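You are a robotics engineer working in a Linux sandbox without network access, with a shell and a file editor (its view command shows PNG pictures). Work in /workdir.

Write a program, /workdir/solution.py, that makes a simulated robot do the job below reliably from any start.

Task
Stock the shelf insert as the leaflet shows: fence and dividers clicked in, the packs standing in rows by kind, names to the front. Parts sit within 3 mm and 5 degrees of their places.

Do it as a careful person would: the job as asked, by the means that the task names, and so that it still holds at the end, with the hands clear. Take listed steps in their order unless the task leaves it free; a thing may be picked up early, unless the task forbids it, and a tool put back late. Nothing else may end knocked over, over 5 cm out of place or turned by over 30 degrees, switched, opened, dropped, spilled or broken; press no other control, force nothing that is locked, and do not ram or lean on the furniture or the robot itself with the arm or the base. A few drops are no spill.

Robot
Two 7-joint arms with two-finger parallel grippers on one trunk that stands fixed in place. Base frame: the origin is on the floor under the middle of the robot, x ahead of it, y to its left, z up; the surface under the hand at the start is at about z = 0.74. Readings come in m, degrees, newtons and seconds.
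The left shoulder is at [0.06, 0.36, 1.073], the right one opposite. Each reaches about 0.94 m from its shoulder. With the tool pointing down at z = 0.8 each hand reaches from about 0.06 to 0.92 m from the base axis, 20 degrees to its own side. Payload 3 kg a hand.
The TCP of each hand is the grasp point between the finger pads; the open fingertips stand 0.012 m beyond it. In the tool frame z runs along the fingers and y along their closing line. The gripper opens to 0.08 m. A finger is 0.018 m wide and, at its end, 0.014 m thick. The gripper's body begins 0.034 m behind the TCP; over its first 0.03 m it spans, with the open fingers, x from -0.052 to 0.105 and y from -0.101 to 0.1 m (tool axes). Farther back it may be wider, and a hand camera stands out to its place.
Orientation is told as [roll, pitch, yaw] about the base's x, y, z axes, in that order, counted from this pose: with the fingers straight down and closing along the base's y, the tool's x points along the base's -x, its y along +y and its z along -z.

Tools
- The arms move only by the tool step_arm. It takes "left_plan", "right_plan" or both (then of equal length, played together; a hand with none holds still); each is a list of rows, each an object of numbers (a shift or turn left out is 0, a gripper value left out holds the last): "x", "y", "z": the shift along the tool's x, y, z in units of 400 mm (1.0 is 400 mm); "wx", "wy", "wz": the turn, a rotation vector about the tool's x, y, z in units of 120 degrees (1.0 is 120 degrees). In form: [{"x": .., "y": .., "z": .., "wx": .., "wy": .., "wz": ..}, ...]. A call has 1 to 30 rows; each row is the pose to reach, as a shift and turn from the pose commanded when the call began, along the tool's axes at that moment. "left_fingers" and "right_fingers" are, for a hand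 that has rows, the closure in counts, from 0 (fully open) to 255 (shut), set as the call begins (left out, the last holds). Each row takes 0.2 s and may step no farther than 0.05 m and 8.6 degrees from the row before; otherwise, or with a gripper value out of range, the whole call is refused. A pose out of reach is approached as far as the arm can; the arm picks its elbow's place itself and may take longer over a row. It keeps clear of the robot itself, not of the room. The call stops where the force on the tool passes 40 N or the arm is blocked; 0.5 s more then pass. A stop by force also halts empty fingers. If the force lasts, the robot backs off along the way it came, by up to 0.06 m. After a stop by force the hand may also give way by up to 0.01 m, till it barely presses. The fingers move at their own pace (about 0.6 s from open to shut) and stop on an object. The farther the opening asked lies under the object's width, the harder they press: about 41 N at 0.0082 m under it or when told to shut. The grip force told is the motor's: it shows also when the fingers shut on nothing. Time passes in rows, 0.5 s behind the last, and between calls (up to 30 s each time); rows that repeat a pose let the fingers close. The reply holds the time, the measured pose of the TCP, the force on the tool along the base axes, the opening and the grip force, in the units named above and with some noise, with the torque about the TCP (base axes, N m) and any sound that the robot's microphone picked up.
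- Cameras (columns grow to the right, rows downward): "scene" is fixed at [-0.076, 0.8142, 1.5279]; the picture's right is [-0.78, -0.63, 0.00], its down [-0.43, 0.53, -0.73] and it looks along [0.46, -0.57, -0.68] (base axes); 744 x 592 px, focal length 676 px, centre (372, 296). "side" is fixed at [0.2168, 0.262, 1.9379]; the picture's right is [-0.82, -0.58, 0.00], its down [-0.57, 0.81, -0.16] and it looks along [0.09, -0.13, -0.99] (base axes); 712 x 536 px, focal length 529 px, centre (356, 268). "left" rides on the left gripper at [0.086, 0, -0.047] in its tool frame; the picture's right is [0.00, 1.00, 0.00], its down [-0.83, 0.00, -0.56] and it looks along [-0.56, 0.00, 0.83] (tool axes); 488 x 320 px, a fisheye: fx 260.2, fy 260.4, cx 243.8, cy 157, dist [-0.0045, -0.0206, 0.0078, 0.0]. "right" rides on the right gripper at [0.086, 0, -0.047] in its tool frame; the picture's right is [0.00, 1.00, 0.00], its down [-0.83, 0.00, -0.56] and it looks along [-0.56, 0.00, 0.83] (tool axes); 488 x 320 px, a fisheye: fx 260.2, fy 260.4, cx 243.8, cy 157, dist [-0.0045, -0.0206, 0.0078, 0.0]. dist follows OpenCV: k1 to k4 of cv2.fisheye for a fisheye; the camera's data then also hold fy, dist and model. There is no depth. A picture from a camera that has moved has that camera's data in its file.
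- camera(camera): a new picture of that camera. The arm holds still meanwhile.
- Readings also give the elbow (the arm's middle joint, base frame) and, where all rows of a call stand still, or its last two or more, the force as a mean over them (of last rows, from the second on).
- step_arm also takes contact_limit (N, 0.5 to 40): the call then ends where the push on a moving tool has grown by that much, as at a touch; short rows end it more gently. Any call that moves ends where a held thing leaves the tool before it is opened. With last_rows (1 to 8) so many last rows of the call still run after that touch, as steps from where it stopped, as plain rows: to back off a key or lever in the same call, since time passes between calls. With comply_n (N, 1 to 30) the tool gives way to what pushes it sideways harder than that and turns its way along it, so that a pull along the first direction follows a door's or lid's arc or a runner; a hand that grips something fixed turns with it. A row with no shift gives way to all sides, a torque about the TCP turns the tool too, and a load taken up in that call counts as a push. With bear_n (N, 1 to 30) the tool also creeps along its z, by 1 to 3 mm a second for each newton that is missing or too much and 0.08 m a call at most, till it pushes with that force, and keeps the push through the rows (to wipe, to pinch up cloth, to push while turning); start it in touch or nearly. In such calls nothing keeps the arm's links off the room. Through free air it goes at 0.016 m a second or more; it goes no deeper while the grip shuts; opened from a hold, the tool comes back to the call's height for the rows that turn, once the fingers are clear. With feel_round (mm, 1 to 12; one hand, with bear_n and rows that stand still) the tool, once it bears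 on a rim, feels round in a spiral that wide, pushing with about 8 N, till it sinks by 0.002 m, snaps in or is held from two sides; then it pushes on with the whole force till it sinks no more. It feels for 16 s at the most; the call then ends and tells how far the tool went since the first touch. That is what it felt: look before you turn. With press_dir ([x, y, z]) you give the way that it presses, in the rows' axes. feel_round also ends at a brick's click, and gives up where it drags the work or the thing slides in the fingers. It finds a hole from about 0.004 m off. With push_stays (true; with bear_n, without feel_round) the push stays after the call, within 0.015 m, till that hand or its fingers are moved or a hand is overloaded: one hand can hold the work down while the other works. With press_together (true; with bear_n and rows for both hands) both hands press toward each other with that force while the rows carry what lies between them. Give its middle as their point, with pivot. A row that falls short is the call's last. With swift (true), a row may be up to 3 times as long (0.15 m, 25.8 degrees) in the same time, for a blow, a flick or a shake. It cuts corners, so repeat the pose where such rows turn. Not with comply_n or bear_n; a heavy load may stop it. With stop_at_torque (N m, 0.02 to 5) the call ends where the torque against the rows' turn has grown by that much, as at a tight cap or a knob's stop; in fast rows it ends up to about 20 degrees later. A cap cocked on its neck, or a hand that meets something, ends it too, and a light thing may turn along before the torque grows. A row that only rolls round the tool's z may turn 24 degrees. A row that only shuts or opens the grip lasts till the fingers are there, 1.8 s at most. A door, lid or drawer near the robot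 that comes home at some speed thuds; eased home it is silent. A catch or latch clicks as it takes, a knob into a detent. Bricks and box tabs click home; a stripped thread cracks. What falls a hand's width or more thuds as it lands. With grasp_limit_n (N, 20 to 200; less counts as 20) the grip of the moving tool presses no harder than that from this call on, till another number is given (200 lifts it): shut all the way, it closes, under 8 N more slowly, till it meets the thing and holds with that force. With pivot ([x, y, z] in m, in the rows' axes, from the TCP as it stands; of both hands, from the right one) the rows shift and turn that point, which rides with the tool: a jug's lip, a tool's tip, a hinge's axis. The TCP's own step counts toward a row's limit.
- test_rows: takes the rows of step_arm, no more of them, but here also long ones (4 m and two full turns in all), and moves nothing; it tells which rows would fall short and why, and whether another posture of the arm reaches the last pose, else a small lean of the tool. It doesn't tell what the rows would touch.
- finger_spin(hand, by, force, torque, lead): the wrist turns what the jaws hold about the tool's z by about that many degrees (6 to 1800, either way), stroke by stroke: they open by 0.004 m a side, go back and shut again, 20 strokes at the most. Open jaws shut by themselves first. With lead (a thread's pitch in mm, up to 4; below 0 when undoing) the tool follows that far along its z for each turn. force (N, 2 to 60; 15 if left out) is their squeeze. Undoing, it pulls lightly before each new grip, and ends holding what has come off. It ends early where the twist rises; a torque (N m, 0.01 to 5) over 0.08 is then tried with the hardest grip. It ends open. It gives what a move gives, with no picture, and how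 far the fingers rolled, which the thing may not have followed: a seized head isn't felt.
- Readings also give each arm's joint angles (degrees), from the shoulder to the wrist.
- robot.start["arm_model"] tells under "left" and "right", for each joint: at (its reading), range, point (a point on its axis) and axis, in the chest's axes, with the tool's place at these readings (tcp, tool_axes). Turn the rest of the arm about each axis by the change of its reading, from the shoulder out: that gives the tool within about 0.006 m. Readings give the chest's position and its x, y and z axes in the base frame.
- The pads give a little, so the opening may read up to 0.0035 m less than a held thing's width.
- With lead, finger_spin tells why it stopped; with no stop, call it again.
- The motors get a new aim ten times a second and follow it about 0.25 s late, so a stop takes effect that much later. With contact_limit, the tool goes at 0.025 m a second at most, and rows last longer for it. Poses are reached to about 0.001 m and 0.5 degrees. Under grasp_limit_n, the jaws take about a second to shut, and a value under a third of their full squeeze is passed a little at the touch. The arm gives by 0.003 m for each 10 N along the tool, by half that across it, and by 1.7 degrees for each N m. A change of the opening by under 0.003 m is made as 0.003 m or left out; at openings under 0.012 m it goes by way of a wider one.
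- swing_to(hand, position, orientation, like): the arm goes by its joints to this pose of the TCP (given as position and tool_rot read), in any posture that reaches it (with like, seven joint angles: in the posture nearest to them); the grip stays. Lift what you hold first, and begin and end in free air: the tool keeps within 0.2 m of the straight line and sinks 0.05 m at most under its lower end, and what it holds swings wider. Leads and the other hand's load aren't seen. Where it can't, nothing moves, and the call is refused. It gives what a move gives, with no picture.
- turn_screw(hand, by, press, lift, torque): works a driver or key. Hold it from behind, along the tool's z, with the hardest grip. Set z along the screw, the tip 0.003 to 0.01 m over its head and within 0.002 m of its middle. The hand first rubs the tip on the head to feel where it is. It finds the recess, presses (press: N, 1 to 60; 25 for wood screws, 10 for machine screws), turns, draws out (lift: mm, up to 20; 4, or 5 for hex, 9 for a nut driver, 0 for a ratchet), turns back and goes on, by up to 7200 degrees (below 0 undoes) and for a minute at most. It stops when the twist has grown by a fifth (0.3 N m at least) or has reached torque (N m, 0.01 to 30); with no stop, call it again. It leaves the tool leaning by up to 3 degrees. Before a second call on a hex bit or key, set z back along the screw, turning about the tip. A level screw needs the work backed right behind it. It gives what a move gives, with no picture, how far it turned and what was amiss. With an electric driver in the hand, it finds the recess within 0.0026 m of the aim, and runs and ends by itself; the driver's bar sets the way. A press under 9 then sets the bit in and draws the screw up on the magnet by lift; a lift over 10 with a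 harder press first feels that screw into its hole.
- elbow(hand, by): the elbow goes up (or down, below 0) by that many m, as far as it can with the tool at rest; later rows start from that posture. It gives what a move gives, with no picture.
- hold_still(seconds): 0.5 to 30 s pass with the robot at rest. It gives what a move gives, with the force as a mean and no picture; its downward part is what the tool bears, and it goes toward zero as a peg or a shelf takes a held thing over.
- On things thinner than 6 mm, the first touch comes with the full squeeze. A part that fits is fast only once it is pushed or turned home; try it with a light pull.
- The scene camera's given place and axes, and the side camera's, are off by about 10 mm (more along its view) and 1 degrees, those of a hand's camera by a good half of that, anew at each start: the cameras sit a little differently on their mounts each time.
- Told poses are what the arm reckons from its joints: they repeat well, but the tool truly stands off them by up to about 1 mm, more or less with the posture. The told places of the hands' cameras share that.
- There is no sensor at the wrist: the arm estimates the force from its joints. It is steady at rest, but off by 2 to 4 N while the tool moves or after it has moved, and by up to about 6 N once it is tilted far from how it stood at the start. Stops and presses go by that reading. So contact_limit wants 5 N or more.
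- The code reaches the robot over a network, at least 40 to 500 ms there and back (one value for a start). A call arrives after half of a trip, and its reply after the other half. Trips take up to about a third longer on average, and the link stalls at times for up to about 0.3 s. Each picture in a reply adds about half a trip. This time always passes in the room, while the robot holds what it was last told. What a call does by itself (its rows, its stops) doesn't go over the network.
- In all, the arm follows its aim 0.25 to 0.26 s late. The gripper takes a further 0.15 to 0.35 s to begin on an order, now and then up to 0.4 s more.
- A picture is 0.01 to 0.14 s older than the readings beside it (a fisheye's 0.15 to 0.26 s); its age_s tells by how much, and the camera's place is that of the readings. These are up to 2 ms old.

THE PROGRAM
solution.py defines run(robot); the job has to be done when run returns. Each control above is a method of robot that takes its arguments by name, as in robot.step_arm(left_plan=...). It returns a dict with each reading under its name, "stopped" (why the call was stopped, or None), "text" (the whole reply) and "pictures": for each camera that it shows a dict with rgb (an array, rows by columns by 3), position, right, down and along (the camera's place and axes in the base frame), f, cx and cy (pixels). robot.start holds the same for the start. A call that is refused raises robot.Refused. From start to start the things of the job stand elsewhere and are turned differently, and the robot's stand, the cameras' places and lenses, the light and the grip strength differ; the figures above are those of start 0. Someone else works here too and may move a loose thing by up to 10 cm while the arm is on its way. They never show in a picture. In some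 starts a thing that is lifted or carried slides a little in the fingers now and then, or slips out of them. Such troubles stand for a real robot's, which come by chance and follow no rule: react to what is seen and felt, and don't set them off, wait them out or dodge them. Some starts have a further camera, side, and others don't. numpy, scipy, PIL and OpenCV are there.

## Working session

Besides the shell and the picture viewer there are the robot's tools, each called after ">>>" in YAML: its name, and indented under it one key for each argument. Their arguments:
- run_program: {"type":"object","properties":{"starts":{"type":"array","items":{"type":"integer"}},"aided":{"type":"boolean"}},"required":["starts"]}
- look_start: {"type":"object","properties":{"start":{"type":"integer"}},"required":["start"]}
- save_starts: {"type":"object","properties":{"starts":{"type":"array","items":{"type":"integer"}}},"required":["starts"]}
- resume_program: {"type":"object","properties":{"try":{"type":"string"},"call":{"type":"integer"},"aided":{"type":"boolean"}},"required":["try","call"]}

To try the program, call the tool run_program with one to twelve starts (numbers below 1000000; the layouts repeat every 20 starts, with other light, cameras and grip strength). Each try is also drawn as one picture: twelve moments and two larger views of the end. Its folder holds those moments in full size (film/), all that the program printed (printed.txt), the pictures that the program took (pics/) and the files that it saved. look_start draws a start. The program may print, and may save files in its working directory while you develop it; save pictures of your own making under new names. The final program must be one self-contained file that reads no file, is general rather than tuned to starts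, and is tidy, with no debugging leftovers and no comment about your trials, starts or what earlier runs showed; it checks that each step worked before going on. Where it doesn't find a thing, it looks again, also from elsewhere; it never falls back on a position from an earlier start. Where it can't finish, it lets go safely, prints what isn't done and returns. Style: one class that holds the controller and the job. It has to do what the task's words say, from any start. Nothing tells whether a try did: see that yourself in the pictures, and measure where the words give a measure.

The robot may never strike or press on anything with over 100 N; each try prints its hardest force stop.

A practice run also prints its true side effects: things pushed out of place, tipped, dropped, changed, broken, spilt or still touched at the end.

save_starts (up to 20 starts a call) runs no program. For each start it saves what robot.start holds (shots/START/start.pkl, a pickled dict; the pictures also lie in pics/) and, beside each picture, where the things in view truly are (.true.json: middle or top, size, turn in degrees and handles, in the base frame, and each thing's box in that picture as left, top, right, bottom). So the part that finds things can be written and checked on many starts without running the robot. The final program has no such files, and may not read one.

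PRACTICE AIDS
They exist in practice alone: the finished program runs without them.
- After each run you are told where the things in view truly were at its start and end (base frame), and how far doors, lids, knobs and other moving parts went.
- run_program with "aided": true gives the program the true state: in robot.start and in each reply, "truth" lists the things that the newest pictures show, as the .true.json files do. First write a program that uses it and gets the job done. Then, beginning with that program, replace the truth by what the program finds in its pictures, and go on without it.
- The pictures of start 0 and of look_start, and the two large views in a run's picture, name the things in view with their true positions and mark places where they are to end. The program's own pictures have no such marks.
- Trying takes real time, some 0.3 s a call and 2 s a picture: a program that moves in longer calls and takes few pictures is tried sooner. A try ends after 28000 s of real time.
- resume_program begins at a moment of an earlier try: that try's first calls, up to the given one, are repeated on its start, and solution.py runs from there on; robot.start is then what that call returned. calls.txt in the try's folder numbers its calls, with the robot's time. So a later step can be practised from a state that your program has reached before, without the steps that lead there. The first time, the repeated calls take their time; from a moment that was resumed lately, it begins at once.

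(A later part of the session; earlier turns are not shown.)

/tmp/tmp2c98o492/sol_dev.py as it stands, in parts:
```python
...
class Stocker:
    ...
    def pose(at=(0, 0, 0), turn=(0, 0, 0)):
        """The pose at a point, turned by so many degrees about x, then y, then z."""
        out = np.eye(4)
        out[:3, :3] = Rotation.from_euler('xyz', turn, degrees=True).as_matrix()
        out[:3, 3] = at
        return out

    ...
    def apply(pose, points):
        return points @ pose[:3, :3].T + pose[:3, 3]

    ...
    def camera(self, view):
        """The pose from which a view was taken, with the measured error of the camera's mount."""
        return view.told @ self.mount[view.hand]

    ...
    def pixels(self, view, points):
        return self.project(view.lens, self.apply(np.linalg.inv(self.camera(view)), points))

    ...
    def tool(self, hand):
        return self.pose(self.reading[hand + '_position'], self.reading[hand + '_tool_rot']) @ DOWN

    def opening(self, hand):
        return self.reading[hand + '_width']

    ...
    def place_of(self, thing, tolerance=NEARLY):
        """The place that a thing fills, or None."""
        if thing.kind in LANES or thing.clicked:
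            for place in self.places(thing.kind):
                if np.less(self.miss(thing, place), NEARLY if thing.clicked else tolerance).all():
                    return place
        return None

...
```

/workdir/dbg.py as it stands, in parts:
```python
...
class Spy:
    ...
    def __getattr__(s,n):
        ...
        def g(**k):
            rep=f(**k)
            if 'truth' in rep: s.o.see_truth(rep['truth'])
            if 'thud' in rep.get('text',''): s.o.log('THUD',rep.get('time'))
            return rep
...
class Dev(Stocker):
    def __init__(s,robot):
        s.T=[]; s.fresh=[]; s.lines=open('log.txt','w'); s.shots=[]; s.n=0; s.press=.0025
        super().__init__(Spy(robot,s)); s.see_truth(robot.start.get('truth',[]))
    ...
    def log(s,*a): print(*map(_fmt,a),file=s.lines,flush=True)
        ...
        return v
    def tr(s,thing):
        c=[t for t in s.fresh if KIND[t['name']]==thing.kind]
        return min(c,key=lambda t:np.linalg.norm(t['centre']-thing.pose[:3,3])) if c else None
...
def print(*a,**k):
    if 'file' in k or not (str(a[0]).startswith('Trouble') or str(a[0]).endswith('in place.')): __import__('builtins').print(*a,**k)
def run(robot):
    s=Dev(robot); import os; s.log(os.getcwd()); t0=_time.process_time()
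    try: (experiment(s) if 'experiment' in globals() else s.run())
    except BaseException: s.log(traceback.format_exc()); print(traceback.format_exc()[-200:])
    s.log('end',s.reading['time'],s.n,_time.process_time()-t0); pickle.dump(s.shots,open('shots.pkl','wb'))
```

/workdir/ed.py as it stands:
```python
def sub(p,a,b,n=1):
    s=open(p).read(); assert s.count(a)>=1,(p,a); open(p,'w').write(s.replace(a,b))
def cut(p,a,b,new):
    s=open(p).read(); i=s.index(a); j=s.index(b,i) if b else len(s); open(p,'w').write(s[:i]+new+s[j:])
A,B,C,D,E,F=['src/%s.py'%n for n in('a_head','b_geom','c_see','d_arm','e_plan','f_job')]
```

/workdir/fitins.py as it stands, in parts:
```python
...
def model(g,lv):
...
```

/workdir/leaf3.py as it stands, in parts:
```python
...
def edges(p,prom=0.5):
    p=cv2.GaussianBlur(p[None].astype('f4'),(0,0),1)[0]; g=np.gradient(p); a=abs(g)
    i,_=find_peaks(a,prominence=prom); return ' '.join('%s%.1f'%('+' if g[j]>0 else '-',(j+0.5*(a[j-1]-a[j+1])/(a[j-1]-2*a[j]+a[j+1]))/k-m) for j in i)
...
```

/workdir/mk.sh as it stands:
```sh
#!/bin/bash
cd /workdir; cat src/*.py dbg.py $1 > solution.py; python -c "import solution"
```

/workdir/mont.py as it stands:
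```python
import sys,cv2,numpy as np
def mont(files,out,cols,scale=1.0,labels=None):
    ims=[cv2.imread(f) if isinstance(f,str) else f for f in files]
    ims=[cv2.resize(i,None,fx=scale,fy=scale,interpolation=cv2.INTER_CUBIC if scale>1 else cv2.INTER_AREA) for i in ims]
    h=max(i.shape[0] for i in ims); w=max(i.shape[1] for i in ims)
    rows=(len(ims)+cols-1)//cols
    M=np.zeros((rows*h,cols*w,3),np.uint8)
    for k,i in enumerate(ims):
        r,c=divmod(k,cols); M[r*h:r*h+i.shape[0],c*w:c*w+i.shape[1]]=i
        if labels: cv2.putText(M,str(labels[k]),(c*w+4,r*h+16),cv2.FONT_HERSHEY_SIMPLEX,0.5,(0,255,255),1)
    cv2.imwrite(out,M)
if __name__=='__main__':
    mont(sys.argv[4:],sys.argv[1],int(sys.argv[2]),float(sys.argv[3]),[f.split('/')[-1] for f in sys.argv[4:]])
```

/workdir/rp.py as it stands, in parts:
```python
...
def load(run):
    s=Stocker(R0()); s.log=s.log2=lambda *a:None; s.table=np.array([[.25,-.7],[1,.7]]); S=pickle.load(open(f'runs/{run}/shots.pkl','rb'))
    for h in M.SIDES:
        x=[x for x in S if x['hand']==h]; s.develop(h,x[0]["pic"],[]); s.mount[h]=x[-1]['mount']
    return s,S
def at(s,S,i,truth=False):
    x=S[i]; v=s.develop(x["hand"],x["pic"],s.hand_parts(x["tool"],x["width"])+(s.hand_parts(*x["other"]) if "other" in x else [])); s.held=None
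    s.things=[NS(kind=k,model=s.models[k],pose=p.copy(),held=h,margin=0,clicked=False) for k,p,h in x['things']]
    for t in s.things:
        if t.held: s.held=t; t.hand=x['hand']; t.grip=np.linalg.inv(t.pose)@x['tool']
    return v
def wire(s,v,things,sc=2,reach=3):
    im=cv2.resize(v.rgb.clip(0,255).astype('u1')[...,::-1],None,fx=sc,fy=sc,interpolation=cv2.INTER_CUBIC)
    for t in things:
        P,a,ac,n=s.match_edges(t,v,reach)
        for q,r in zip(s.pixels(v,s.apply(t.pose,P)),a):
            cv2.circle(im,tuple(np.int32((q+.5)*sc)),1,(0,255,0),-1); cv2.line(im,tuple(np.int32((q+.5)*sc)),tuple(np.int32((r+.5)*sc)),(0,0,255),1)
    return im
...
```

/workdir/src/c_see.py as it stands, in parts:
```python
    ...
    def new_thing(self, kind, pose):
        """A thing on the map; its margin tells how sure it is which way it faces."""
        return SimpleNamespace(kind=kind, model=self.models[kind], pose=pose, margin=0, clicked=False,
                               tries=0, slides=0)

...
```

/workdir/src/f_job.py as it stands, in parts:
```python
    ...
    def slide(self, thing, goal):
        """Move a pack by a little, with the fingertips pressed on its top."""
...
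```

```bash
cd /workdir && cut -c1-170 runs/016_start64/log.txt | grep -E "^(==|PUT|slide|TROUBLE|no |GONE|UNSEEN|THUD|short|width|end|final|press|down| guess)" | head -130
```

```text
 guess insert True False [0.54 -0.043 0.74] (0.75 0.8 0.31 1.17 -0 0.06) 0.67
 guess insert True False [0.885 -0.113 0.74] (0.72 0.77 0.28 0.28 -0 0.06) 0.51
 guess leaflet True False [0.845 -0.129 0.873] (0.62 0.85 0.44 0.46 0 0) 0.29
 guess leaflet True False [0.848 -0.148 0.873] (0.66 0.88 0.52 0.41 0 0.06) 0.29
== fence [0.709 -0.005 0.758] 106.3 pic 30
press (-0.2 1.3 0) True 0.0006
PUT fence (0.76 0.79 0.96 0.64 -0 0) [0 0] err[-0.5 0 0 -0] TRUE[0.5 0 0 -90 0]
== divider [0.571 0.169 0.766] 178.9 pic 36
press (-0.2 0.9 0.7) True 0.0001
PUT divider (0.84 0.89 1 0.6 0 0) [0 0] err[-0 0 0 0] TRUE[0 -0 0 -90 0]
== divider [0.518 -0.263 0.766] 221.9 pic 42
press (0.7 0.6 0.7) True -0.0003
PUT divider (0.67 0.78 0.92 0.65 0 0) [0 0] err[0 0 0 0] TRUE[0 0 0 -90 0]
== day [0.443 0.226 0.78] 267 pic 48
down 0.0011
PUT day (0.59 0.88 0.67 0.34 1.26 0 0.93) [0.0012 0.1207] err[0.9 0.3 0.5 -1] TRUE[-0.1 -1 -0.5 -89 0]
== day [0.589 0.23 0.78] 303.1 pic 52
down -0.0001
PUT day (0.48 0.93 0.76 0.36 1.27 0 0.94) [0.0012 0.5548] err[0 0.9 0.5 -1.4] TRUE[0.8 -1 -0.5 -89 0]
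== day [0.657 0.345 0.78] 334.9 pic 56
down 0.0001
PUT day (0.46 0.93 0.74 0.37 1.18 0.03 0.94) [0.0016 1.29] err[0.5 0.9 0.5 0.5] TRUE[-2.3 0 -0.5 -89 0]
== day [0.581 -0.338 0.78] 367.5 pic 60
down 0.0023
PUT day (0.37 0.85 0.76 0.33 1.18 0 0.91) [0.0024 0.7346] err[-0.4 -0.4 0.5 -0.5] TRUE[-2.4 -0 -0.5 -90 0]
== day [0.587 0.063 0.794] 405.6 pic 64
slide [1.6 -1.3 0 0 0 0.9] -0.0026 (-2.6 2 10.8)
== day [0.588 0.065 0.794] 438.8 pic 66
== day [0.617 -0.459 0.78] 448.4 pic 68
down 0.0006
PUT day (0.37 0.89 0.75 0.33 1.17 0 0.91) [0.0018 0.7141] err[-1.3 -0.8 0.5 -0.5] TRUE[-0.5 -0 -0.5 -90 0]
== night [0.438 -0.333 0.78] 489.9 pic 72
down 0.0007
PUT night (0.74 0.77 0.64 0.39 0.96 0 0.9) [0.0017 0.0459] err[0 0.6 0.5 -0.8] TRUE[-1.1 -2 -0.5 -89 0]
== night [0.445 0.32 0.78] 522.9 pic 76
down 0.0042
PUT night (0.74 0.79 0.44 0.36 0.7 0.03 0.9) [0.0066 0.3225] err[-0.2 0 0.5 0.5] TRUE[6.7 -1 -0.5 -90 0]
== night [0.556 -0.05 0.794] 561.7 pic 80
slide [-5.6 3.1 0 0 0 0.6] -0.0023 (-0.1 -0.6 9.7)
== night [0.555 -0.052 0.794] 593.6 pic 82
slide [1.5 -1.7 0 0 0 -1.1] -0.0024 (-1.1 4.5 8.8)
== night [0.548 -0.047 0.794] 618.5 pic 84
slide [-0.1 2.8 0 0 0 0.7] -0.0024 (-1.2 -3.5 11.2)
== night [0.549 -0.051 0.794] 641.6 pic 86
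== night [0.46 -0.539 0.78] 650.8 pic 88
no plan True 90
down 0.0003
PUT night (0.82 0.89 0.35 0.4 0.77 0 0.89) [0.0003 0.1371] err[-1.3 -2 0.5 -0.1] TRUE[2.4 2 -0.5 30 0]
== night [0.604 -0.362 0.78] 691.3 pic 91
down -0
PUT night (0.74 0.83 0.46 0.39 0.88 0.03 0.9) [0.0047 0.3792] err[-0.8 0.2 0.5 -0.3] TRUE[5.5 -0 -0.5 -90 0]
== night [0.621 -0.05 0.794] 725.1 pic 95
slide [-4.5 0.5 0 0 0 0.9] -0.0024 (2.7 1 6.5)
== night [0.62 -0.05 0.794] 752.5 pic 97
== liner [0.422 -0.42 0.774] 761 pic 99
down 0.0004
PUT liner (0.91 0.91 0.68 0.39 0.8 0) [0.0005 0.1555] err[0.1 -0.4 0 -0.1] TRUE[-0.5 0 0 -90 0]
== liner [0.614 -0.566 0.774] 794.6 pic 103
down 0.0001
PUT liner (0.67 0.88 0.64 0.4 0.66 0) [0.0022 0.1923] err[-0.5 -0.3 0 0.1] TRUE[-1.7 1 0 -90 0]
== liner [0.52 -0.164 0.788] 828.8 pic 107
slide [2.2 -0.8 0 0 0 -0.1] -0.0025 (-4.4 1.3 9.8)
== liner [0.52 -0.164 0.788] 854.7 pic 109
== liner [0.834 0.154 0.774] 863 pic 111
no plan True 42
no plan False 1944
TROUBLE there is no way to take the liner 873.8 pic 112
== liner [0.611 0.505 0.774] 873.8 pic 112
down 0.0004
PUT liner (0.67 0.85 0.57 0.35 0.76 0) [0.0027 0.375] err[0.4 -0.2 0 -0.3] TRUE[-2.9 1 0 -90 0]
== liner [0.572 -0.162 0.788] 912 pic 116
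slide [4.1 0.5 0 0 0 -0.8] -0.0026 (-4 -0.5 9)
== liner [0.571 -0.163 0.788] 946.4 pic 118
== liner [0.834 0.153 0.774] 955.5 pic 120
no plan True 28
no plan False 1944
TROUBLE there is no way to take the liner 969.7 pic 121
== liner [0.833 0.154 0.774] 969.7 pic 121
no plan True 28
no plan False 1944
TROUBLE there is no way to take the liner 973.1 pic 122
== liner [0.833 0.153 0.774] 973.1 pic 122
no plan True 28
no plan False 1944
TROUBLE there is no way to take the liner 976.5 pic 123
== liner [0.833 0.153 0.774] 976.5 pic 123
no plan True 28
no plan False 1944
TROUBLE there is no way to take the liner 979.9 pic 124
== liner [0.833 0.153 0.774] 979.9 pic 124
no plan True 28
no plan False 1944
TROUBLE there is no way to take the liner 983.4 pic 125
== liner [0.833 0.153 0.774] 983.4 pic 125
no plan True 28
no plan False 1944
TROUBLE there is no way to take the liner 986.8 pic 126
== liner [0.833 0.153 0.774] 986.8 pic 126
no plan True 26
no plan False 1944
TROUBLE there is no way to take the liner 990.2 pic 127
== liner [0.833 0.153 0.774] 990.2 pic 127
no plan True 26
no plan False 1944
TROUBLE there is no way to take the liner 993.5 pic 128
== liner [0.834 0.153 0.774] 993.5 pic 128
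no plan True 28
no plan False 1944
TROUBLE there is no way to take the liner 997 pic 129
== liner [0.833 0.153 0.774] 997 pic 129
no plan True 28
no plan False 1944
TROUBLE there is no way to take the liner 1000 pic 130
end 1007 130 92.92
```

```bash
cd /workdir && awk '/== night \[0.445/,/== liner \[0.422/' runs/016_start64/log.txt | cut -c1-170 | grep -v "^anchor"; echo; awk '/== day \[0.581/,/== day \[0.617/' runs/016_start64/log.txt | cut -c1-170 | grep -v "^anchor"
```

```text
== night [0.445 0.32 0.78] 522.9 pic 76
examine night (0.6 0.77 0.67 0.41 0.76 0 0.96) 0.2704 err[-0.3 1.1 0.5 -0.2]
plan left -0.35 0 0.055 0.02 [0 0 0.031] [0 0 -1] [(-0.087 -0 -0.996) (0.555 -0.051 0.827)]
hover (0.61 0.78 0.55 0.78 0.77 0 0.9) err[-0 1.1 0.5 -0.5] [0.3 -0.1 0 0 0 -0.3]
held err[1.3 0.4 0.2 0.2]tilt5
down 0.0042
PUT night (0.74 0.79 0.44 0.36 0.7 0.03 0.9) [0.0066 0.3225] err[-0.2 0 0.5 0.5] TRUE[6.7 -1 -0.5 -90 0]
== night [0.556 -0.05 0.794] 561.7 pic 80
examine night (0.39 0.77 0.37 0.35 0.99 0 0.94) 0.3505 err[-0.9 -2.1 0.5 -0.2]
examine night (0.33 0.71 0.36 0.65 0.79 0 0.89) 0.4772 err[-1.1 -2 0.5 -0.4]
slide [-5.6 3.1 0 0 0 0.6] -0.0023 (-0.1 -0.6 9.7)
== night [0.555 -0.052 0.794] 593.6 pic 82
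examine night (0.43 0.78 0.44 0.34 1.03 0.03 0.93) 0.3617 err[-1 -1.3 0.5 -0.4]
examine night (0.38 0.73 0.48 0.64 0.88 0 0.87) 0.5727 err[-1.2 -1.2 0.5 0.2]
slide [1.5 -1.7 0 0 0 -1.1] -0.0024 (-1.1 4.5 8.8)
== night [0.548 -0.047 0.794] 618.5 pic 84
examine night (0.43 0.77 0.53 0.34 0.98 0.03 0.94) 0.3362 err[-1.6 -1.7 0.5 -0.4]
examine night (0.36 0.71 0.42 0.64 0.76 0 0.88) 0.4751 err[-1.6 -1.7 0.5 -0.5]
slide [-0.1 2.8 0 0 0 0.7] -0.0024 (-1.2 -3.5 11.2)
== night [0.549 -0.051 0.794] 641.6 pic 86
examine night (0.45 0.79 0.53 0.33 1.01 0.03 0.93) 0.3469 err[-0.8 -1.6 0.5 -0.5]
examine night (0.39 0.73 0.47 0.64 0.84 0 0.85) 0.5533 err[-0.7 -1.5 0.5 -0.3]
== night [0.46 -0.539 0.78] 650.8 pic 88
examine night (0.45 0.67 0.65 0.42 0.72 0 0.82) 0.2595 err[0.1 -0.3 0.5 0.1]
no plan True 90
plan right -0.93 0 0.055 0.026 [0 0 0.025] [0 0 -1] [(0 0 -1) (0.604 -0.362 0.805)]
hover (0.59 0.74 0.51 0.83 0.71 0 0.84) err[-0.4 -0.3 0.5 0] [-0.5 0 0 0 0 -0.1]
down 0.0003
PUT night (0.82 0.89 0.35 0.4 0.77 0 0.89) [0.0003 0.1371] err[-1.3 -2 0.5 -0.1] TRUE[2.4 2 -0.5 30 0]
== night [0.604 -0.362 0.78] 691.3 pic 91
examine night (0.4 0.63 0.53 0.42 0.7 0 0.84) 0.2919 err[-1.1 -1.1 0.5 -0.5]
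plan right 0.09 0 0.055 0.02 [0 0 0.031] [0 0 -1] [(-0.087 -0 -0.996) (0.623 -0.048 0.827)]
hover (0.59 0.75 0.46 0.81 0.74 0 0.95) err[-1.3 -1 0.5 -0.4] [-0.2 0.1 0 0 0 0.1]
held err[0.5 0.1 -0.2 0.2]tilt5
down -0
PUT night (0.74 0.83 0.46 0.39 0.88 0.03 0.9) [0.0047 0.3792] err[-0.8 0.2 0.5 -0.3] TRUE[5.5 -0 -0.5 -90 0]
== night [0.621 -0.05 0.794] 725.1 pic 95
examine night (0.43 0.77 0.27 0.35 0.96 0 0.94) 0.3388 err[-1.1 -0.3 0.5 -0.9]
examine night (0.4 0.75 0.3 0.65 0.84 0 0.87) 0.5878 err[-1 -0.3 0.5 -0.8]
slide [-4.5 0.5 0 0 0 0.9] -0.0024 (2.7 1 6.5)
== night [0.62 -0.05 0.794] 752.5 pic 97
examine night (0.42 0.79 0.36 0.34 1.02 0.03 0.93) 0.364 err[-1.1 -0.5 0.5 -0.3]
examine night (0.37 0.73 0.31 0.63 0.82 0 0.91) 0.5284 err[-1.1 -0.6 0.5 -0.4]
== liner [0.422 -0.42 0.774] 761 pic 99

== day [0.581 -0.338 0.78] 367.5 pic 60
examine day (0.79 0.84 0.71 0.44 0.72 0 0.85) 0.09542 err[-0.5 -1.9 0.5 0.7]
plan right 0.08 0 0.034 0.02 [0 0 0.031] [0 0 -1] [(-0.156 -0 -0.988) (0.601 0.065 0.827)]
hover (0.84 0.88 0.67 0.75 0.93 0 0.92) err[-0.7 -1.6 0.5 -0.1] [-0.2 0.3 0 0 0 -0.8]
held err[0.1 0.7 -0.2 -0.5]tilt9
down 0.0023
PUT day (0.37 0.85 0.76 0.33 1.18 0 0.91) [0.0024 0.7346] err[-0.4 -0.4 0.5 -0.5] TRUE[-2.4 -0 -0.5 -90 0]
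== day [0.587 0.063 0.794] 405.6 pic 64
examine day (0.47 0.85 0.66 0.26 0.96 0.03 0.95) 0.153 err[-0.1 1.4 0.5 -0.4]
examine day (0.36 0.88 0.56 0.55 0.85 0 0.91) 0.2439 err[0.4 1.5 0.5 -0.7]
slide [1.6 -1.3 0 0 0 0.9] -0.0026 (-2.6 2 10.8)
== day [0.588 0.065 0.794] 438.8 pic 66
examine day (0.42 0.82 0.6 0.28 0.93 0 0.95) 0.1438 err[0.3 1.9 0.5 -0.9]
examine day (0.33 0.86 0.57 0.57 0.8 0 0.9) 0.2338 err[0.7 2 0.5 -1.1]
== day [0.617 -0.459 0.78] 448.4 pic 68
```

```bash
cd /workdir && for r in 68 73; do cut -c1-150 runs/016_start$r/log.txt | grep -E "^(==|PUT|slide|TROUBLE|no |GONE|UNSEEN|THUD|short|width|end|final|touch)" | sed -E 's/ err\[[^]]*\]//; s/\([^)]*\) //' ; done
```

```text
== fence [0.616 -0.085 0.758] 93.5 pic 30
touch 0 0 0.001 (-3.2 0.5 0.4)
PUT fence [0 0] TRUE[0.5 0 0 -90 0]
== divider [0.457 0.215 0.766] 161 pic 36
touch 0 0 0.0015 (0.9 3.1 2.2)
PUT divider [0 0] TRUE[0 -0 0 -90 0]
== divider [0.474 -0.211 0.766] 198.8 pic 42
touch 0 0 0.0296 (-2.1 0.8 -2.7)tilt3
touch 0.0015 0 0.0263 (-0.6 1.2 -1.5)tilt4
touch -0.0015 0 0.0205 (-0.8 -0.9 -0.9)tilt9
touch 0 0.0015 0.0191 (-1 1.2 -1.5)tilt9
touch 0 -0.0015 0.0188 (-1.2 1.6 1.1)tilt9
touch 0.003 0 0.0179 (-1.4 0 1.3)tilt9
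touch -0.003 0 0.0191 (-1.4 0.2 -0.5)tilt9
TROUBLE the divider does not click in 247.9 pic 47
PUT divider [0.001 0.2327] TRUE[0.7 -1.2 0 -150 0]
== divider [0.585 -0.573 0.766] 265.6 pic 48
touch 0 0 0.0009 (-1.5 0.4 0.4)
PUT divider [0 0] TRUE[0 -0 0 -90 0]
== day [0.336 0.282 0.78] 299.1 pic 54
PUT day [0.0011 0.0111] TRUE[-1.1 0 -0.5 -89 0]
== day [0.511 0.307 0.78] 337.2 pic 58
PUT day [0.0016 0.5903] TRUE[-2.2 0 -0.5 -89 0]
== day [0.638 0.413 0.78] 364.2 pic 62
PUT day [0.0005 1.125] TRUE[-0.3 0 -0.5 -90 0]
== day [0.473 -0.273 0.78] 394.2 pic 66
PUT day [0.0024 0.4129] TRUE[1.6 -0 -0.5 -89 0]
== day [0.492 0.116 0.794] 427.2 pic 70
slide [-1.9 -0.6 0 0 0 0.6] -0.0023 (2.2 2.4 10.2)
== day [0.492 0.114 0.794] 457.7 pic 72
== day [0.477 -0.395 0.78] 465.8 pic 74
PUT day [0.0037 0.3562] TRUE[-2.5 -2 -0.5 -88 0]
== day [0.528 0.114 0.794] 503.2 pic 78
TROUBLE the left arm was stopped: stopped in row 5 (left hand): the force on the tool passed its limit at 40 N (the re 529.7 pic 80
== day [0.529 0.113 0.794] 531 pic 80
== night [0.333 -0.299 0.78] 539 pic 82
PUT night [0.0018 0.0142] TRUE[-0.1 -2 -0.5 -90 0]
== night [0.364 0.381 0.78] 582.8 pic 86
PUT night [0.0048 0.8137] TRUE[4.7 1 -0.5 -91 0]
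== night [0.454 0.002 0.794] 613.5 pic 90
slide [-4.7 -0.9 0 0 0 1.5] -0.0023 (3.9 2.5 11.2)
== night [0.454 0.001 0.794] 638.7 pic 92
== night [0.373 -0.465 0.78] 646.8 pic 94
PUT night [0.0061 0.4024] TRUE[7.5 -2 -0.5 -90 0]
== night [0.523 -0 0.794] 688.3 pic 98
slide [-6 0.7 0 0 0 0.8] -0.0028 (1.1 1.4 6.9)
== night [0.523 -0 0.794] 713.8 pic 100
== liner [0.274 -0.413 0.774] 721.8 pic 102
no plan True 54
no plan False 2520
TROUBLE there is no way to take the liner 733.6 pic 103
== liner [0.73 -0.399 0.774] 733.6 pic 103
UNSEEN liner [0.73 -0.399 0.774] [2.463e-09] [0.3999]
TROUBLE something is not where it was 782.4 pic 105
== liner [0.647 -0.417 0.774] 791.5 pic 107
PUT liner [0.0018 0.2177] TRUE[0.5 -1 0 -90 0]
== liner [0.5 0.427 0.774] 821.5 pic 111
PUT liner [0.0014 0.8254] TRUE[-1.7 2 0 -91 0]
== liner [0.533 0.542 0.774] 854.3 pic 115
PUT liner [0.0011 2.639] TRUE[-2.9 2 0 -92 0]
== liner [0.273 -0.412 0.774] 888.6 pic 119
PUT liner [0.0054 0.5875] TRUE[5.9 1 0 -89 0]
== liner [0.532 -0.11 0.788] 953.1 pic 123
slide [-4.5 -0.1 0 0 0 -0.8] -0.0026 (4.2 -0.8 10.9)
== liner [0.531 -0.112 0.788] 988.5 pic 125
end 1051 136 114.5
== fence [0.661 -0.089 0.758] 101.7 pic 30
touch 0 0 0.008 (-0.3 -0.7 0.6)tilt4
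touch 0.0015 0 0.0085 (-1.1 0.4 2.9)tilt4
touch -0.0015 0 0.0008 (-0.8 0.7 3.2)
PUT fence [0 0] TRUE[0.5 0 0 -90 0]
== divider [0.487 0.173 0.766] 196.5 pic 36
touch 0 0 0.0013 (-0.8 1.7 2.1)
PUT divider [0 0] TRUE[-1 -0 0 90 0]
== divider [0.51 -0.269 0.766] 246.3 pic 42
touch 0 0 0.002 (0.8 1.2 0)tilt1
PUT divider [0 0] TRUE[-1 0 0 -90 0]
== day [0.385 0.224 0.78] 290.4 pic 48
PUT day [0.0021 0.1808] TRUE[-3.1 0 -0.5 -90 0]
== day [0.414 0.065 0.794] 331.8 pic 52
== day [0.566 0.328 0.78] 348.6 pic 54
PUT day [0.0005 0.5943] TRUE[-1.2 0 -0.5 -89 0]
== day [0.687 0.291 0.78] 380.4 pic 58
PUT day [0.0009 1.488] TRUE[-0.3 -1 -0.5 -90 0]
== day [0.546 -0.346 0.78] 411.8 pic 62
PUT day [0.0014 3.876] TRUE[-2.4 -2 -0.5 -91 0]
== day [0.539 0.064 0.794] 447.6 pic 66
slide [1.3 1.6 0 0 0 1.9] -0.0026 (0 -1.6 12)
== day [0.539 0.062 0.794] 481.9 pic 68
== day [0.62 -0.435 0.78] 490.4 pic 70
PUT day [0.0026 0.8962] TRUE[-2.5 -2 -0.5 -89 0]
== day [0.579 0.063 0.794] 528.7 pic 74
TROUBLE the left arm was stopped: stopped in row 5 (left hand): the force on the tool passed its limit at 40 N (the re 557.5 pic 76
== day [0.579 0.062 0.794] 558.9 pic 76
== night [0.395 -0.326 0.78] 567.2 pic 78
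PUT night [0.0014 0.0661] TRUE[-1.1 -1 -0.5 -90 0]
== night [0.397 0.306 0.78] 606.2 pic 82
TROUBLE something is in the way of the night 639.6 pic 85
PUT night [0.0008 0.0102] TRUE[-1.1 19 -0.5 0 0]
== night [0.416 -0.544 0.78] 656.1 pic 86
TROUBLE something is in the way of the night 686.8 pic 89
PUT night [0.0009 0.1221] TRUE[-0.5 18.9 -0.5 -61 0]
== night [0.675 -0.34 0.78] 703.5 pic 90
TROUBLE something is in the way of the night 729.8 pic 93
PUT night [0.0005 1.123] TRUE[-0.5 17.9 -0.5 -90 0]
== night [0.576 0.319 0.78] 745.7 pic 94
TROUBLE something is in the way of the night 782.1 pic 97
PUT night [0.0008 0.1135] TRUE[-0 20 -0.5 -30 0]
== night [0.675 -0.341 0.78] 798.1 pic 98
TROUBLE something is in the way of the night 833.6 pic 101
PUT night [0.0027 0.189] TRUE[-2.5 18.9 -0.5 180 0]
== night [0.576 0.399 0.78] 850.1 pic 102
TROUBLE something is in the way of the night 880 pic 105
PUT night [0.0013 0.1386] TRUE[-0 19 -0.5 -60 0]
== night [0.674 -0.339 0.78] 895.8 pic 106
TROUBLE something is in the way of the night 935.5 pic 109
PUT night [0.0027 0.3997] TRUE[-1.1 19.1 -0.5 -150 0]
== night [0.575 0.398 0.78] 951.9 pic 110
TROUBLE something is in the way of the night 986.4 pic 113
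PUT night [0.0015 0.5403] TRUE[-0 20 -0.5 -120 0]
== night [0.373 0.26 0.78] 1003 pic 114
TROUBLE something is in the way of the night 1049 pic 117
PUT night [0.0012 0.2949] TRUE[-0.5 18.9 -0.5 -60 0]
== night [0.575 0.401 0.78] 1064 pic 118
TROUBLE something is in the way of the night 1097 pic 121
end 1108 121 73.51
```

```bash
cd /workdir && awk '/== day \[0.62 /,/== night \[0.416/' runs/016_start73/log.txt | cut -c1-150; grep -n -B4 -A1 "passed its limit\|stopped" runs/016_start73/calls.txt | head -20 | cut -c1-250; head -3 runs/016_start73/calls.txt | cut -c1-200; grep -h "^anchor" runs/016*/log.txt | awk '{print $2}' | sort -n | head -20 | tr '\n' ' '
```

```text
== day [0.62 -0.435 0.78] 490.4 pic 70
examine day (0.77 0.81 0.7 0.43 0.76 0 0.9) 0.1137 err[-0.8 -0.2 0.5 0.6]
plan right -0.26 0 0.034 0.02 [0 0 0.031] [0 0 -1] [(-0.174 0 -0.985) (0.594 0.064 0.827)]
hover (0.81 0.85 0.65 0.71 0.77 0 0.88) err[-0.8 0.3 0.5 -0] [-0 0.5 0 0 0 -0.6]
anchor 0.61 [0.4 -0.94 -0.02] err[-0.9 -1.2 0 -0]
held err[1.2 3 0.5 0.2]tilt10
down 0
anchor 0.5 [-0.13 -0.66 -0.02] err[-1 -1.9 0 -0.1]
PUT day (0.35 0.85 0.72 0.31 0.83 0 0.81) [0.0026 0.8962] err[0.4 3.1 0.5 -2] TRUE[-2.5 -2 -0.5 -89 0]
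== day [0.579 0.063 0.794] 528.7 pic 74
examine day (0.53 0.88 0.59 0.28 1.06 0 0.92) 0.1685 err[0.2 1.3 0.5 -0.2]
examine day (0.51 0.91 0.57 0.58 1.02 0 0.93) 0.2999 err[0.3 1.7 0.5 -0.7]
TROUBLE the left arm was stopped: stopped in row 5 (left hand): the force on the tool passed its limit at 40 N (the re 557.5 pic 76
== day [0.579 0.062 0.794] 558.9 pic 76
examine day (0.51 0.86 0.63 0.29 1.01 0 0.93) 0.1582 err[0.9 1.5 0.5 -0.1]
examine day (0.39 0.89 0.56 0.6 0.88 0 0.9) 0.2578 err[1 1.7 0.5 -0.6]
== night [0.395 -0.326 0.78] 567.2 pic 78
examine night (0.47 0.71 0.55 0.4 0.68 0 0.78) 0.2359 err[-0.8 0 0.5 -0.4]
plan right -0.18 0 0.055 0.02 [0 0 0.031] [0 0 -1] [(0 0 -1) (0.432 -0.052 0.825)]
hover (0.57 0.78 0.51 0.76 0.77 0 0.88) err[-0.6 -0.2 0.5 -0] [0.3 -0.2 0 0 0 0.4]
anchor 0.77 [-0.54 1.44 0.04] err[-1.6 -0.4 0 -0]
held err[1 1.7 0.1 0.3]
down 0.0003
anchor 0.68 [0.33 0.04 0.03] err[-1.2 -0.4 0 0]
PUT night (0.73 0.76 0.53 0.35 0.74 0 0.79) [0.0014 0.0661] err[-0.2 0.6 0.5 0.1] TRUE[-1.1 -1 -0.5 -90 0]
== night [0.397 0.306 0.78] 606.2 pic 82
examine night (0.81 0.9 0.48 0.33 0.8 0 0.92) 0.2465 err[-0.1 -0.4 0.5 0.2]
plan left -0.22 0 0.055 0.02 [0 0 0.031] [0 0 -1] [(-0.087 -0 -0.996) (0.505 -0.05 0.827)]
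hover (0.77 0.86 0.32 0.75 0.78 0 0.91) err[0.2 -0.6 0.5 -0.2] [0.4 -0.2 0 0 0 -0.4]
anchor 0.38 [0.04 -1.13 -0.01] err[-1.2 -1.5 0 -0]
held err[1.6 -19.8 -0.6 0.1]tilt5
TROUBLE something is in the way of the night 639.6 pic 85
down 0.0003
PUT night (0.7 0.82 0.27 0.42 0.69 0.03 0.88) [0.0008 0.0102] err[2 -19.5 0.5 0] TRUE[-1.1 19 -0.5 0 0]
== night [0.416 -0.544 0.78] 656.1 pic 86
1 2.3 s step_arm
2 5.6 s step_arm
3 5.8 s camera
0 0.12 0.13 0.15 0.19 0.19 0.19 0.2 0.26 0.27 0.29 0.3 0.33 0.38 0.39 0.46 0.5 0.52 0.53 0.54 
```

```bash
cd /workdir && cat > tr.py <<'EOF'
"""true moves of things in the insert, picture by picture"""
import pickle,sys,numpy as np
S=pickle.load(open(f'runs/{sys.argv[1]}/shots.pkl','rb')); a,b=(int(x) for x in sys.argv[2:4]) if len(sys.argv)>3 else (0,len(S))
last=[]
for i,x in enumerate(S):
    for t in x['truth']:
        c=np.array(t['centre']); m=[u for u in last if u['name']==t['name'] and np.linalg.norm(np.array(u['centre'])-c)<.015]
        if m:
            u=m[0]; d=(c-u['centre'])*1000
            if a<=i<b and (np.abs(d).max()>1.5 or abs(t['yaw']-u['yaw'])>1.5 or abs(t['tilt']-u['tilt'])>1): print(i,round(x['time']),t['name'][6:11],u['centre'],d.round(),u['yaw'],t['yaw'],'tilt',t['tilt'])
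            last.remove(u)
        last.append(t)
EOF
python tr.py 016_start64 76 100; echo; python tr.py 016_start68 70 140; echo; python tr.py 016_start73 60 84
```

```text
79 562 night [0.481, -0.052, 0.793] [-4.  0.  0.] -89.0 -89.0 tilt 0
82 596 night [0.556, -0.051, 0.793] [-7.  4.  0.] -90.0 -89.0 tilt 0
84 620 night [0.549, -0.047, 0.793] [ 2. -4.  0.] -89.0 -90.0 tilt 0
86 644 night [0.551, -0.051, 0.793] [-2.  4.  0.] -90.0 -89.0 tilt 0
94 725 night [0.549, -0.047, 0.793] [-6.  0.  0.] -89.0 -90.0 tilt 0
97 754 night [0.622, -0.05, 0.793] [-5.  0.  0.] -90.0 -90.0 tilt 0

72 459 day p [0.492, 0.114, 0.793] [-2. -1.  0.] -89.0 -88.0 tilt 0
80 532 day p [0.529, 0.112, 0.793] [2. 1. 0.] -88.0 -89.0 tilt 0
89 614 night [0.382, -0.002, 0.793] [-3.  0.  0.] -90.0 -90.0 tilt 0
92 640 night [0.454, 0.001, 0.793] [-5. -2.  0.] -91.0 -90.0 tilt 0
97 688 night [0.449, -0.001, 0.793] [-4.  0.  0.] -90.0 -90.0 tilt 0
100 715 night [0.524, -0.002, 0.793] [-8.  1.  0.] -90.0 -89.0 tilt 0
125 990 iner  [0.532, -0.113, 0.788] [-5.  0.  0.] -89.0 -90.0 tilt 0

68 484 day p [0.539, 0.062, 0.793] [1. 2. 0.] -91.0 -89.0 tilt 0
```

```bash
cd /workdir && awk '$2>538 && $2<562' runs/016_start73/calls.txt; ls runs/016_start73 runs/016_start73/film | head -40; python - <<'EOF'
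import pickle,numpy as np
np.set_printoptions(precision=3,suppress=True)
for r,i in (('73',75),('68',79),('68',71)):
    S=pickle.load(open(f'runs/016_start{r}/shots.pkl','rb'))
    for x in S[i-1:i+2]: print(r,x['hand'],x['time'],x['tool'][:3,3],x['tool'][:3,0],x['tool'][:3,2])
EOF
```

```text
295 539.5 s step_arm
296 539.7 s camera
297 540.2 s test_rows
298 540.4 s test_rows
299 540.6 s test_rows
300 545.9 s step_arm
301 546.1 s camera
302 551.6 s step_arm
303 554.4 s step_arm
304 555.8 s step_arm
305 557.5 s step_arm
306 558.9 s step_arm
307 559.1 s test_rows
308 560.4 s step_arm
309 560.6 s camera
310 561.1 s test_rows
runs/016_start73:
calls.txt
film
film.png
log.txt
pics
printed.txt
shots.pkl
solution.py

runs/016_start73/film:
00_0s.png
01_37s.png
02_62s.png
03_99s.png
04_186s.png
05_268s.png
06_337s.png
07_474s.png
08_655s.png
09_854s.png
10_948s.png
11_1108s.png
73 left 539.5 [0.578 0.064 0.93 ] [-0.969  0.014  0.245] [-0.245  0.005 -0.969]
73 left 545.9 [0.582 0.065 0.931] [0.805 0.541 0.245] [ 0.202  0.14  -0.969]
73 left 560.4 [0.577 0.062 0.931] [-0.971 -0.003  0.24 ] [-0.24   0.001 -0.971]
68 left 513.2 [0.524 0.112 0.931] [-0.97  -0.008  0.242] [-0.242 -0.007 -0.97 ]
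68 left 519.2 [0.529 0.116 0.93 ] [0.793 0.559 0.244] [ 0.196  0.145 -0.97 ]
68 left 532.2 [0.527 0.112 0.93 ] [-0.97  -0.01   0.242] [-0.242 -0.004 -0.97 ]
68 left 436.9 [0.488 0.115 0.931] [-0.97   0.012  0.242] [-0.242  0.003 -0.97 ]
68 left 443.4 [0.494 0.116 0.93 ] [ 0.97  -0.002  0.244] [ 0.244  0.003 -0.97 ]
68 left 459.4 [0.49  0.114 0.93 ] [-0.97   0.014  0.242] [-0.242  0.005 -0.97 ]
```

```bash
cd /workdir && awk '$2>462 && $2<484' runs/016_start73/calls.txt | tr '\n' ';'; echo; awk '$2>518 && $2<533' runs/016_start68/calls.txt| tr '\n' ';'; echo;  awk '$2>442 && $2<460' runs/016_start68/calls.txt| tr '\n' ';'; grep TROUBLE runs/016_start68/log.txt | head -3; cat runs/016_start68/printed.txt | head
```

```text
258 466.9 s step_arm;259 467.1 s camera;260 473.7 s step_arm;261 476.7 s step_arm;262 478.0 s step_arm;263 479.6 s step_arm;264 481.9 s step_arm;265 482.2 s test_rows;
324 519.2 s step_arm;325 519.2 s camera;326 524.4 s step_arm;327 526.9 s step_arm;328 528.1 s step_arm;329 529.7 s step_arm;330 531.0 s step_arm;331 531.1 s test_rows;332 532.2 s step_arm;333 532.3 s camera;334 532.6 s test_rows;
284 443.4 s step_arm;285 443.4 s camera;286 449.9 s step_arm;287 452.7 s step_arm;288 453.8 s step_arm;289 455.6 s step_arm;290 457.7 s step_arm;291 457.8 s test_rows;292 459.4 s step_arm;293 459.4 s camera;294 459.8 s test_rows;TROUBLE the divider does not click in 247.9 pic 47
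TROUBLE the left arm was stopped: stopped in row 5 (left hand): the force on the tool passed its limit at 40 N (the re 529.7 pic 80
TROUBLE there is no way to take the liner 733.6 pic 103
kup
    return cells, shown & (distance < view.depth[cells] + 0.006), distance
                                      ^^^^^^^^^^
AttributeError: 'types.SimpleNamespace' object has no attribute 'depth'
```

```bash
cd /workdir && python - <<'EOF'
from ed import *
sub('dbg.py',"            rep=f(**k)\n","            s.o.calls+=1; rep=f(**k)\n")
sub('dbg.py',"s.n=0; s.press=.0025","s.n=0; s.calls=0; s.states={}")
sub('dbg.py',"    def tr(s,thing):","""    KEEP=('mount','balance','table','things','last_seen','parked','searched','inspected','setbacks','TI','shift','home')
    def advance(s):
        for t in s.things: t.model=None
        s.states[s.calls]=pickle.dumps({k:getattr(s,k) for k in s.KEEP if hasattr(s,k)})
        for t in s.things: t.model=s.models[t.kind]
        s.log('call',s.calls); return super().advance()
    def restore(s,run,call):
        s.__dict__.update(pickle.loads(pickle.load(open(f'/workdir/runs/{run}/states.pkl','rb'))[call])); s.calls=call
        for t in s.things: t.model=s.models[t.kind]
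    def tr(s,thing):""")
sub('dbg.py',"pickle.dump(s.shots,open('shots.pkl','wb'))","pickle.dump(s.shots,open('shots.pkl','wb')); pickle.dump(s.states,open('states.pkl','wb'))")
EOF
cat > xc.py <<'EOF'
def experiment(s):
    x=pickle.load(open('/workdir/runs/016_start68/shots.pkl','rb'))[80]
    s.things=[s.new_thing(k,p) for k,p,h in x['things']]; s.parked={'right'}
    t=min(s.things,key=lambda t:np.linalg.norm(t.pose[:3,3]-(.528,.114,.794))); mv=s.move
    def move(hand,pose,*a,**k):
        try: return mv(hand,pose,*a,**k)
        finally: s.log('mv',pose[:3,3].round(4),s.tool(hand)[:3,3].round(4),s.reading['left_tool_rot'],s.reading['left_force'],s.reading['left_moment'],s.reading['left_joint angles'],s.opening(hand),s.reading['stopped']); s.robot.camera(camera='scene')
    s.move=move; s.log(t.pose.round(4)); s.slide(t,s.place_of(t))
EOF
./mk.sh xc.py
```

```text
(no output)
```

>>> resume_program:
  try: "016_start68"
  call: 325
  aided: true

```text
start 68: the program ran to its end; ended at 532 s after 9 calls; force stops 0; side effects: none; picture: runs/017_start68/film.png
truly, at the start (base frame, m): small day pack middle [0.336, 0.282, 0.779], turned 6.0 degrees; slim liner carton middle [0.534, 0.542, 0.774], turned -173.0 degrees; small night pack middle [0.364, 0.38, 0.779], turned -158.0 degrees; small day pack middle [0.511, 0.307, 0.779], turned -151.0 degrees; slim liner carton middle [0.5, 0.427, 0.774], turned 21.0 degrees; small day pack middle [0.64, 0.413, 0.779], turned -23.0 degrees; small night pack middle [0.332, -0.299, 0.779], turned 8.0 degrees; small day pack middle [0.473, -0.275, 0.779], turned 179.0 degrees; slim liner carton middle [0.273, -0.413, 0.774], turned 91.0 degrees; small day pack middle [0.477, -0.396,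 0.779], turned -179.0 degrees; small night pack middle [0.372, -0.466, 0.779], turned 175.0 degrees; slim liner carton middle [0.729, -0.4, 0.774], turned -47.0 degrees; front fence middle [0.616, -0.086, 0.758], turned -93.0 degrees; lane divider middle [0.458, 0.214, 0.766], turned -86.0 degrees; lane divider middle [0.475, -0.213, 0.766], turned -84.0 degrees; shelf insert middle [0.434, 0.0, 0.761], turned -90.0 degrees
truly, at the end (base frame, m): small day pack middle [0.366, 0.114, 0.793], turned -89.0 degrees; slim liner carton middle [0.534, 0.542, 0.774], turned -173.0 degrees; small night pack middle [0.364, 0.38, 0.779], turned -158.0 degrees; small day pack middle [0.406, 0.114, 0.793], turned -89.0 degrees; slim liner carton middle [0.5, 0.427, 0.774], turned 21.0 degrees; small day pack middle [0.449, 0.114, 0.793], turned -90.0 degrees; small night pack middle [0.332, -0.299, 0.779], turned 8.0 degrees; small day pack middle [0.49, 0.113, 0.793], turned -89.0 degrees; slim liner carton middle [0.273, -0.413, 0.774], turned 91.0 degrees; small day pack middle [0.532, 0.112, 0.793], turned -89.0 degrees; small night pack middle [0.372, -0.466, 0.779], turned 175.0 degrees; slim liner carton middle [0.729, -0.4, 0.774], turned -47.0 degrees; front fence middle [0.343, 0.0, 0.766], turned -90.0 degrees; lane divider middle [0.453, 0.057, 0.774], turned -90.0 degrees; lane divider middle [0.453, -0.057, 0.774], turned -90.0 degrees; shelf insert middle [0.434, 0.0, 0.761], turned -90.0 degrees
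```

```bash
cd /workdir && cat runs/017_start68/log.txt | cut -c1-260
```

```text
/workdir/runs/017_start68
[(0.011 0.9999 0 0.5288) (-0.9999 0.011 0 0.1126) (0 0 1 0.7935) (0 0 0 1)]
mv [0.5228 0.1125 0.839] [0.5234 0.1125 0.8452] (0 0 0.6) (0.5 1 -0.3) (-0.2 0.05 0.13) (-1.9 21.1 28.4 131.8 -19.4 31 42.4) 0.0296 stopped in row 11 (left hand): the force on the tool changed by as much as was asked; the commanded pose now lies on the row's l
mv [0.5228 0.1125 0.8427] [0.5229 0.1128 0.8452] (0 0 0.6) (0.6 2.3 5.9) (-0.09 0.05 0.15) (-1.8 21 28.4 131.9 -19.5 30.8 42.5) 0.03 None
mv [0.5264 0.1133 0.8427] [0.525 0.1124 0.8453] (0 0 0.1) (-4.2 0.9 13.4) (-0.06 0.13 0.12) (-1.9 21.4 28.4 131.4 -19.6 31.1 41.8) 0.0296 None
slide [2.6 0.5 0 0 0 -0.5] -0.0023 (-4.2 0.9 13.4)
mv [0.525 0.1124 0.8573] [0.5256 0.1131 0.8518] (0 0 0.1) (1.2 1.5 -1.1) (-0.26 0.12 0.02) (-2.3 20.3 28.9 131.6 -18.6 31.8 41.1) 0.0296 None
end 532.3 0 0.1486
```

```bash
cd /workdir && python - <<'EOF'
from rp import *
s,S=load('016_start64')
print([ (k,p[:3,3].round(3),np.degrees(np.arctan2(p[1,0],p[0,0])).round()) for k,p,h in S[111]['things'] if k=='leaflet'])
import json,glob
for f in glob.glob('shots/4/**/*.true.json',recursive=True):
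    for t in json.load(open(f)) if isinstance(json.load(open(f)),list) else json.load(open(f))['things']:
        if 'leaflet' in t['name']: print(t)
ims=[]
for i in 3,111:
    v=at(s,S,i); im=wire(s,v,[t for t in s.things if t.kind in('liner',)],1.5)
    v2=at(s,S,111)
    for t in s.things:
        if t.kind=='leaflet':
            for q in s.pixels(v,s.apply(t.pose,t.model.edges[:,:3])): cv2.circle(im,tuple(np.int32(q*1.5)),2,(255,0,255),-1)
    ims.append(im)
mont(ims,'v/m.png',2)
EOF
```

```text
[('leaflet', array([ 0.852, -0.164,  0.873]), np.float64(-79.0))]
```

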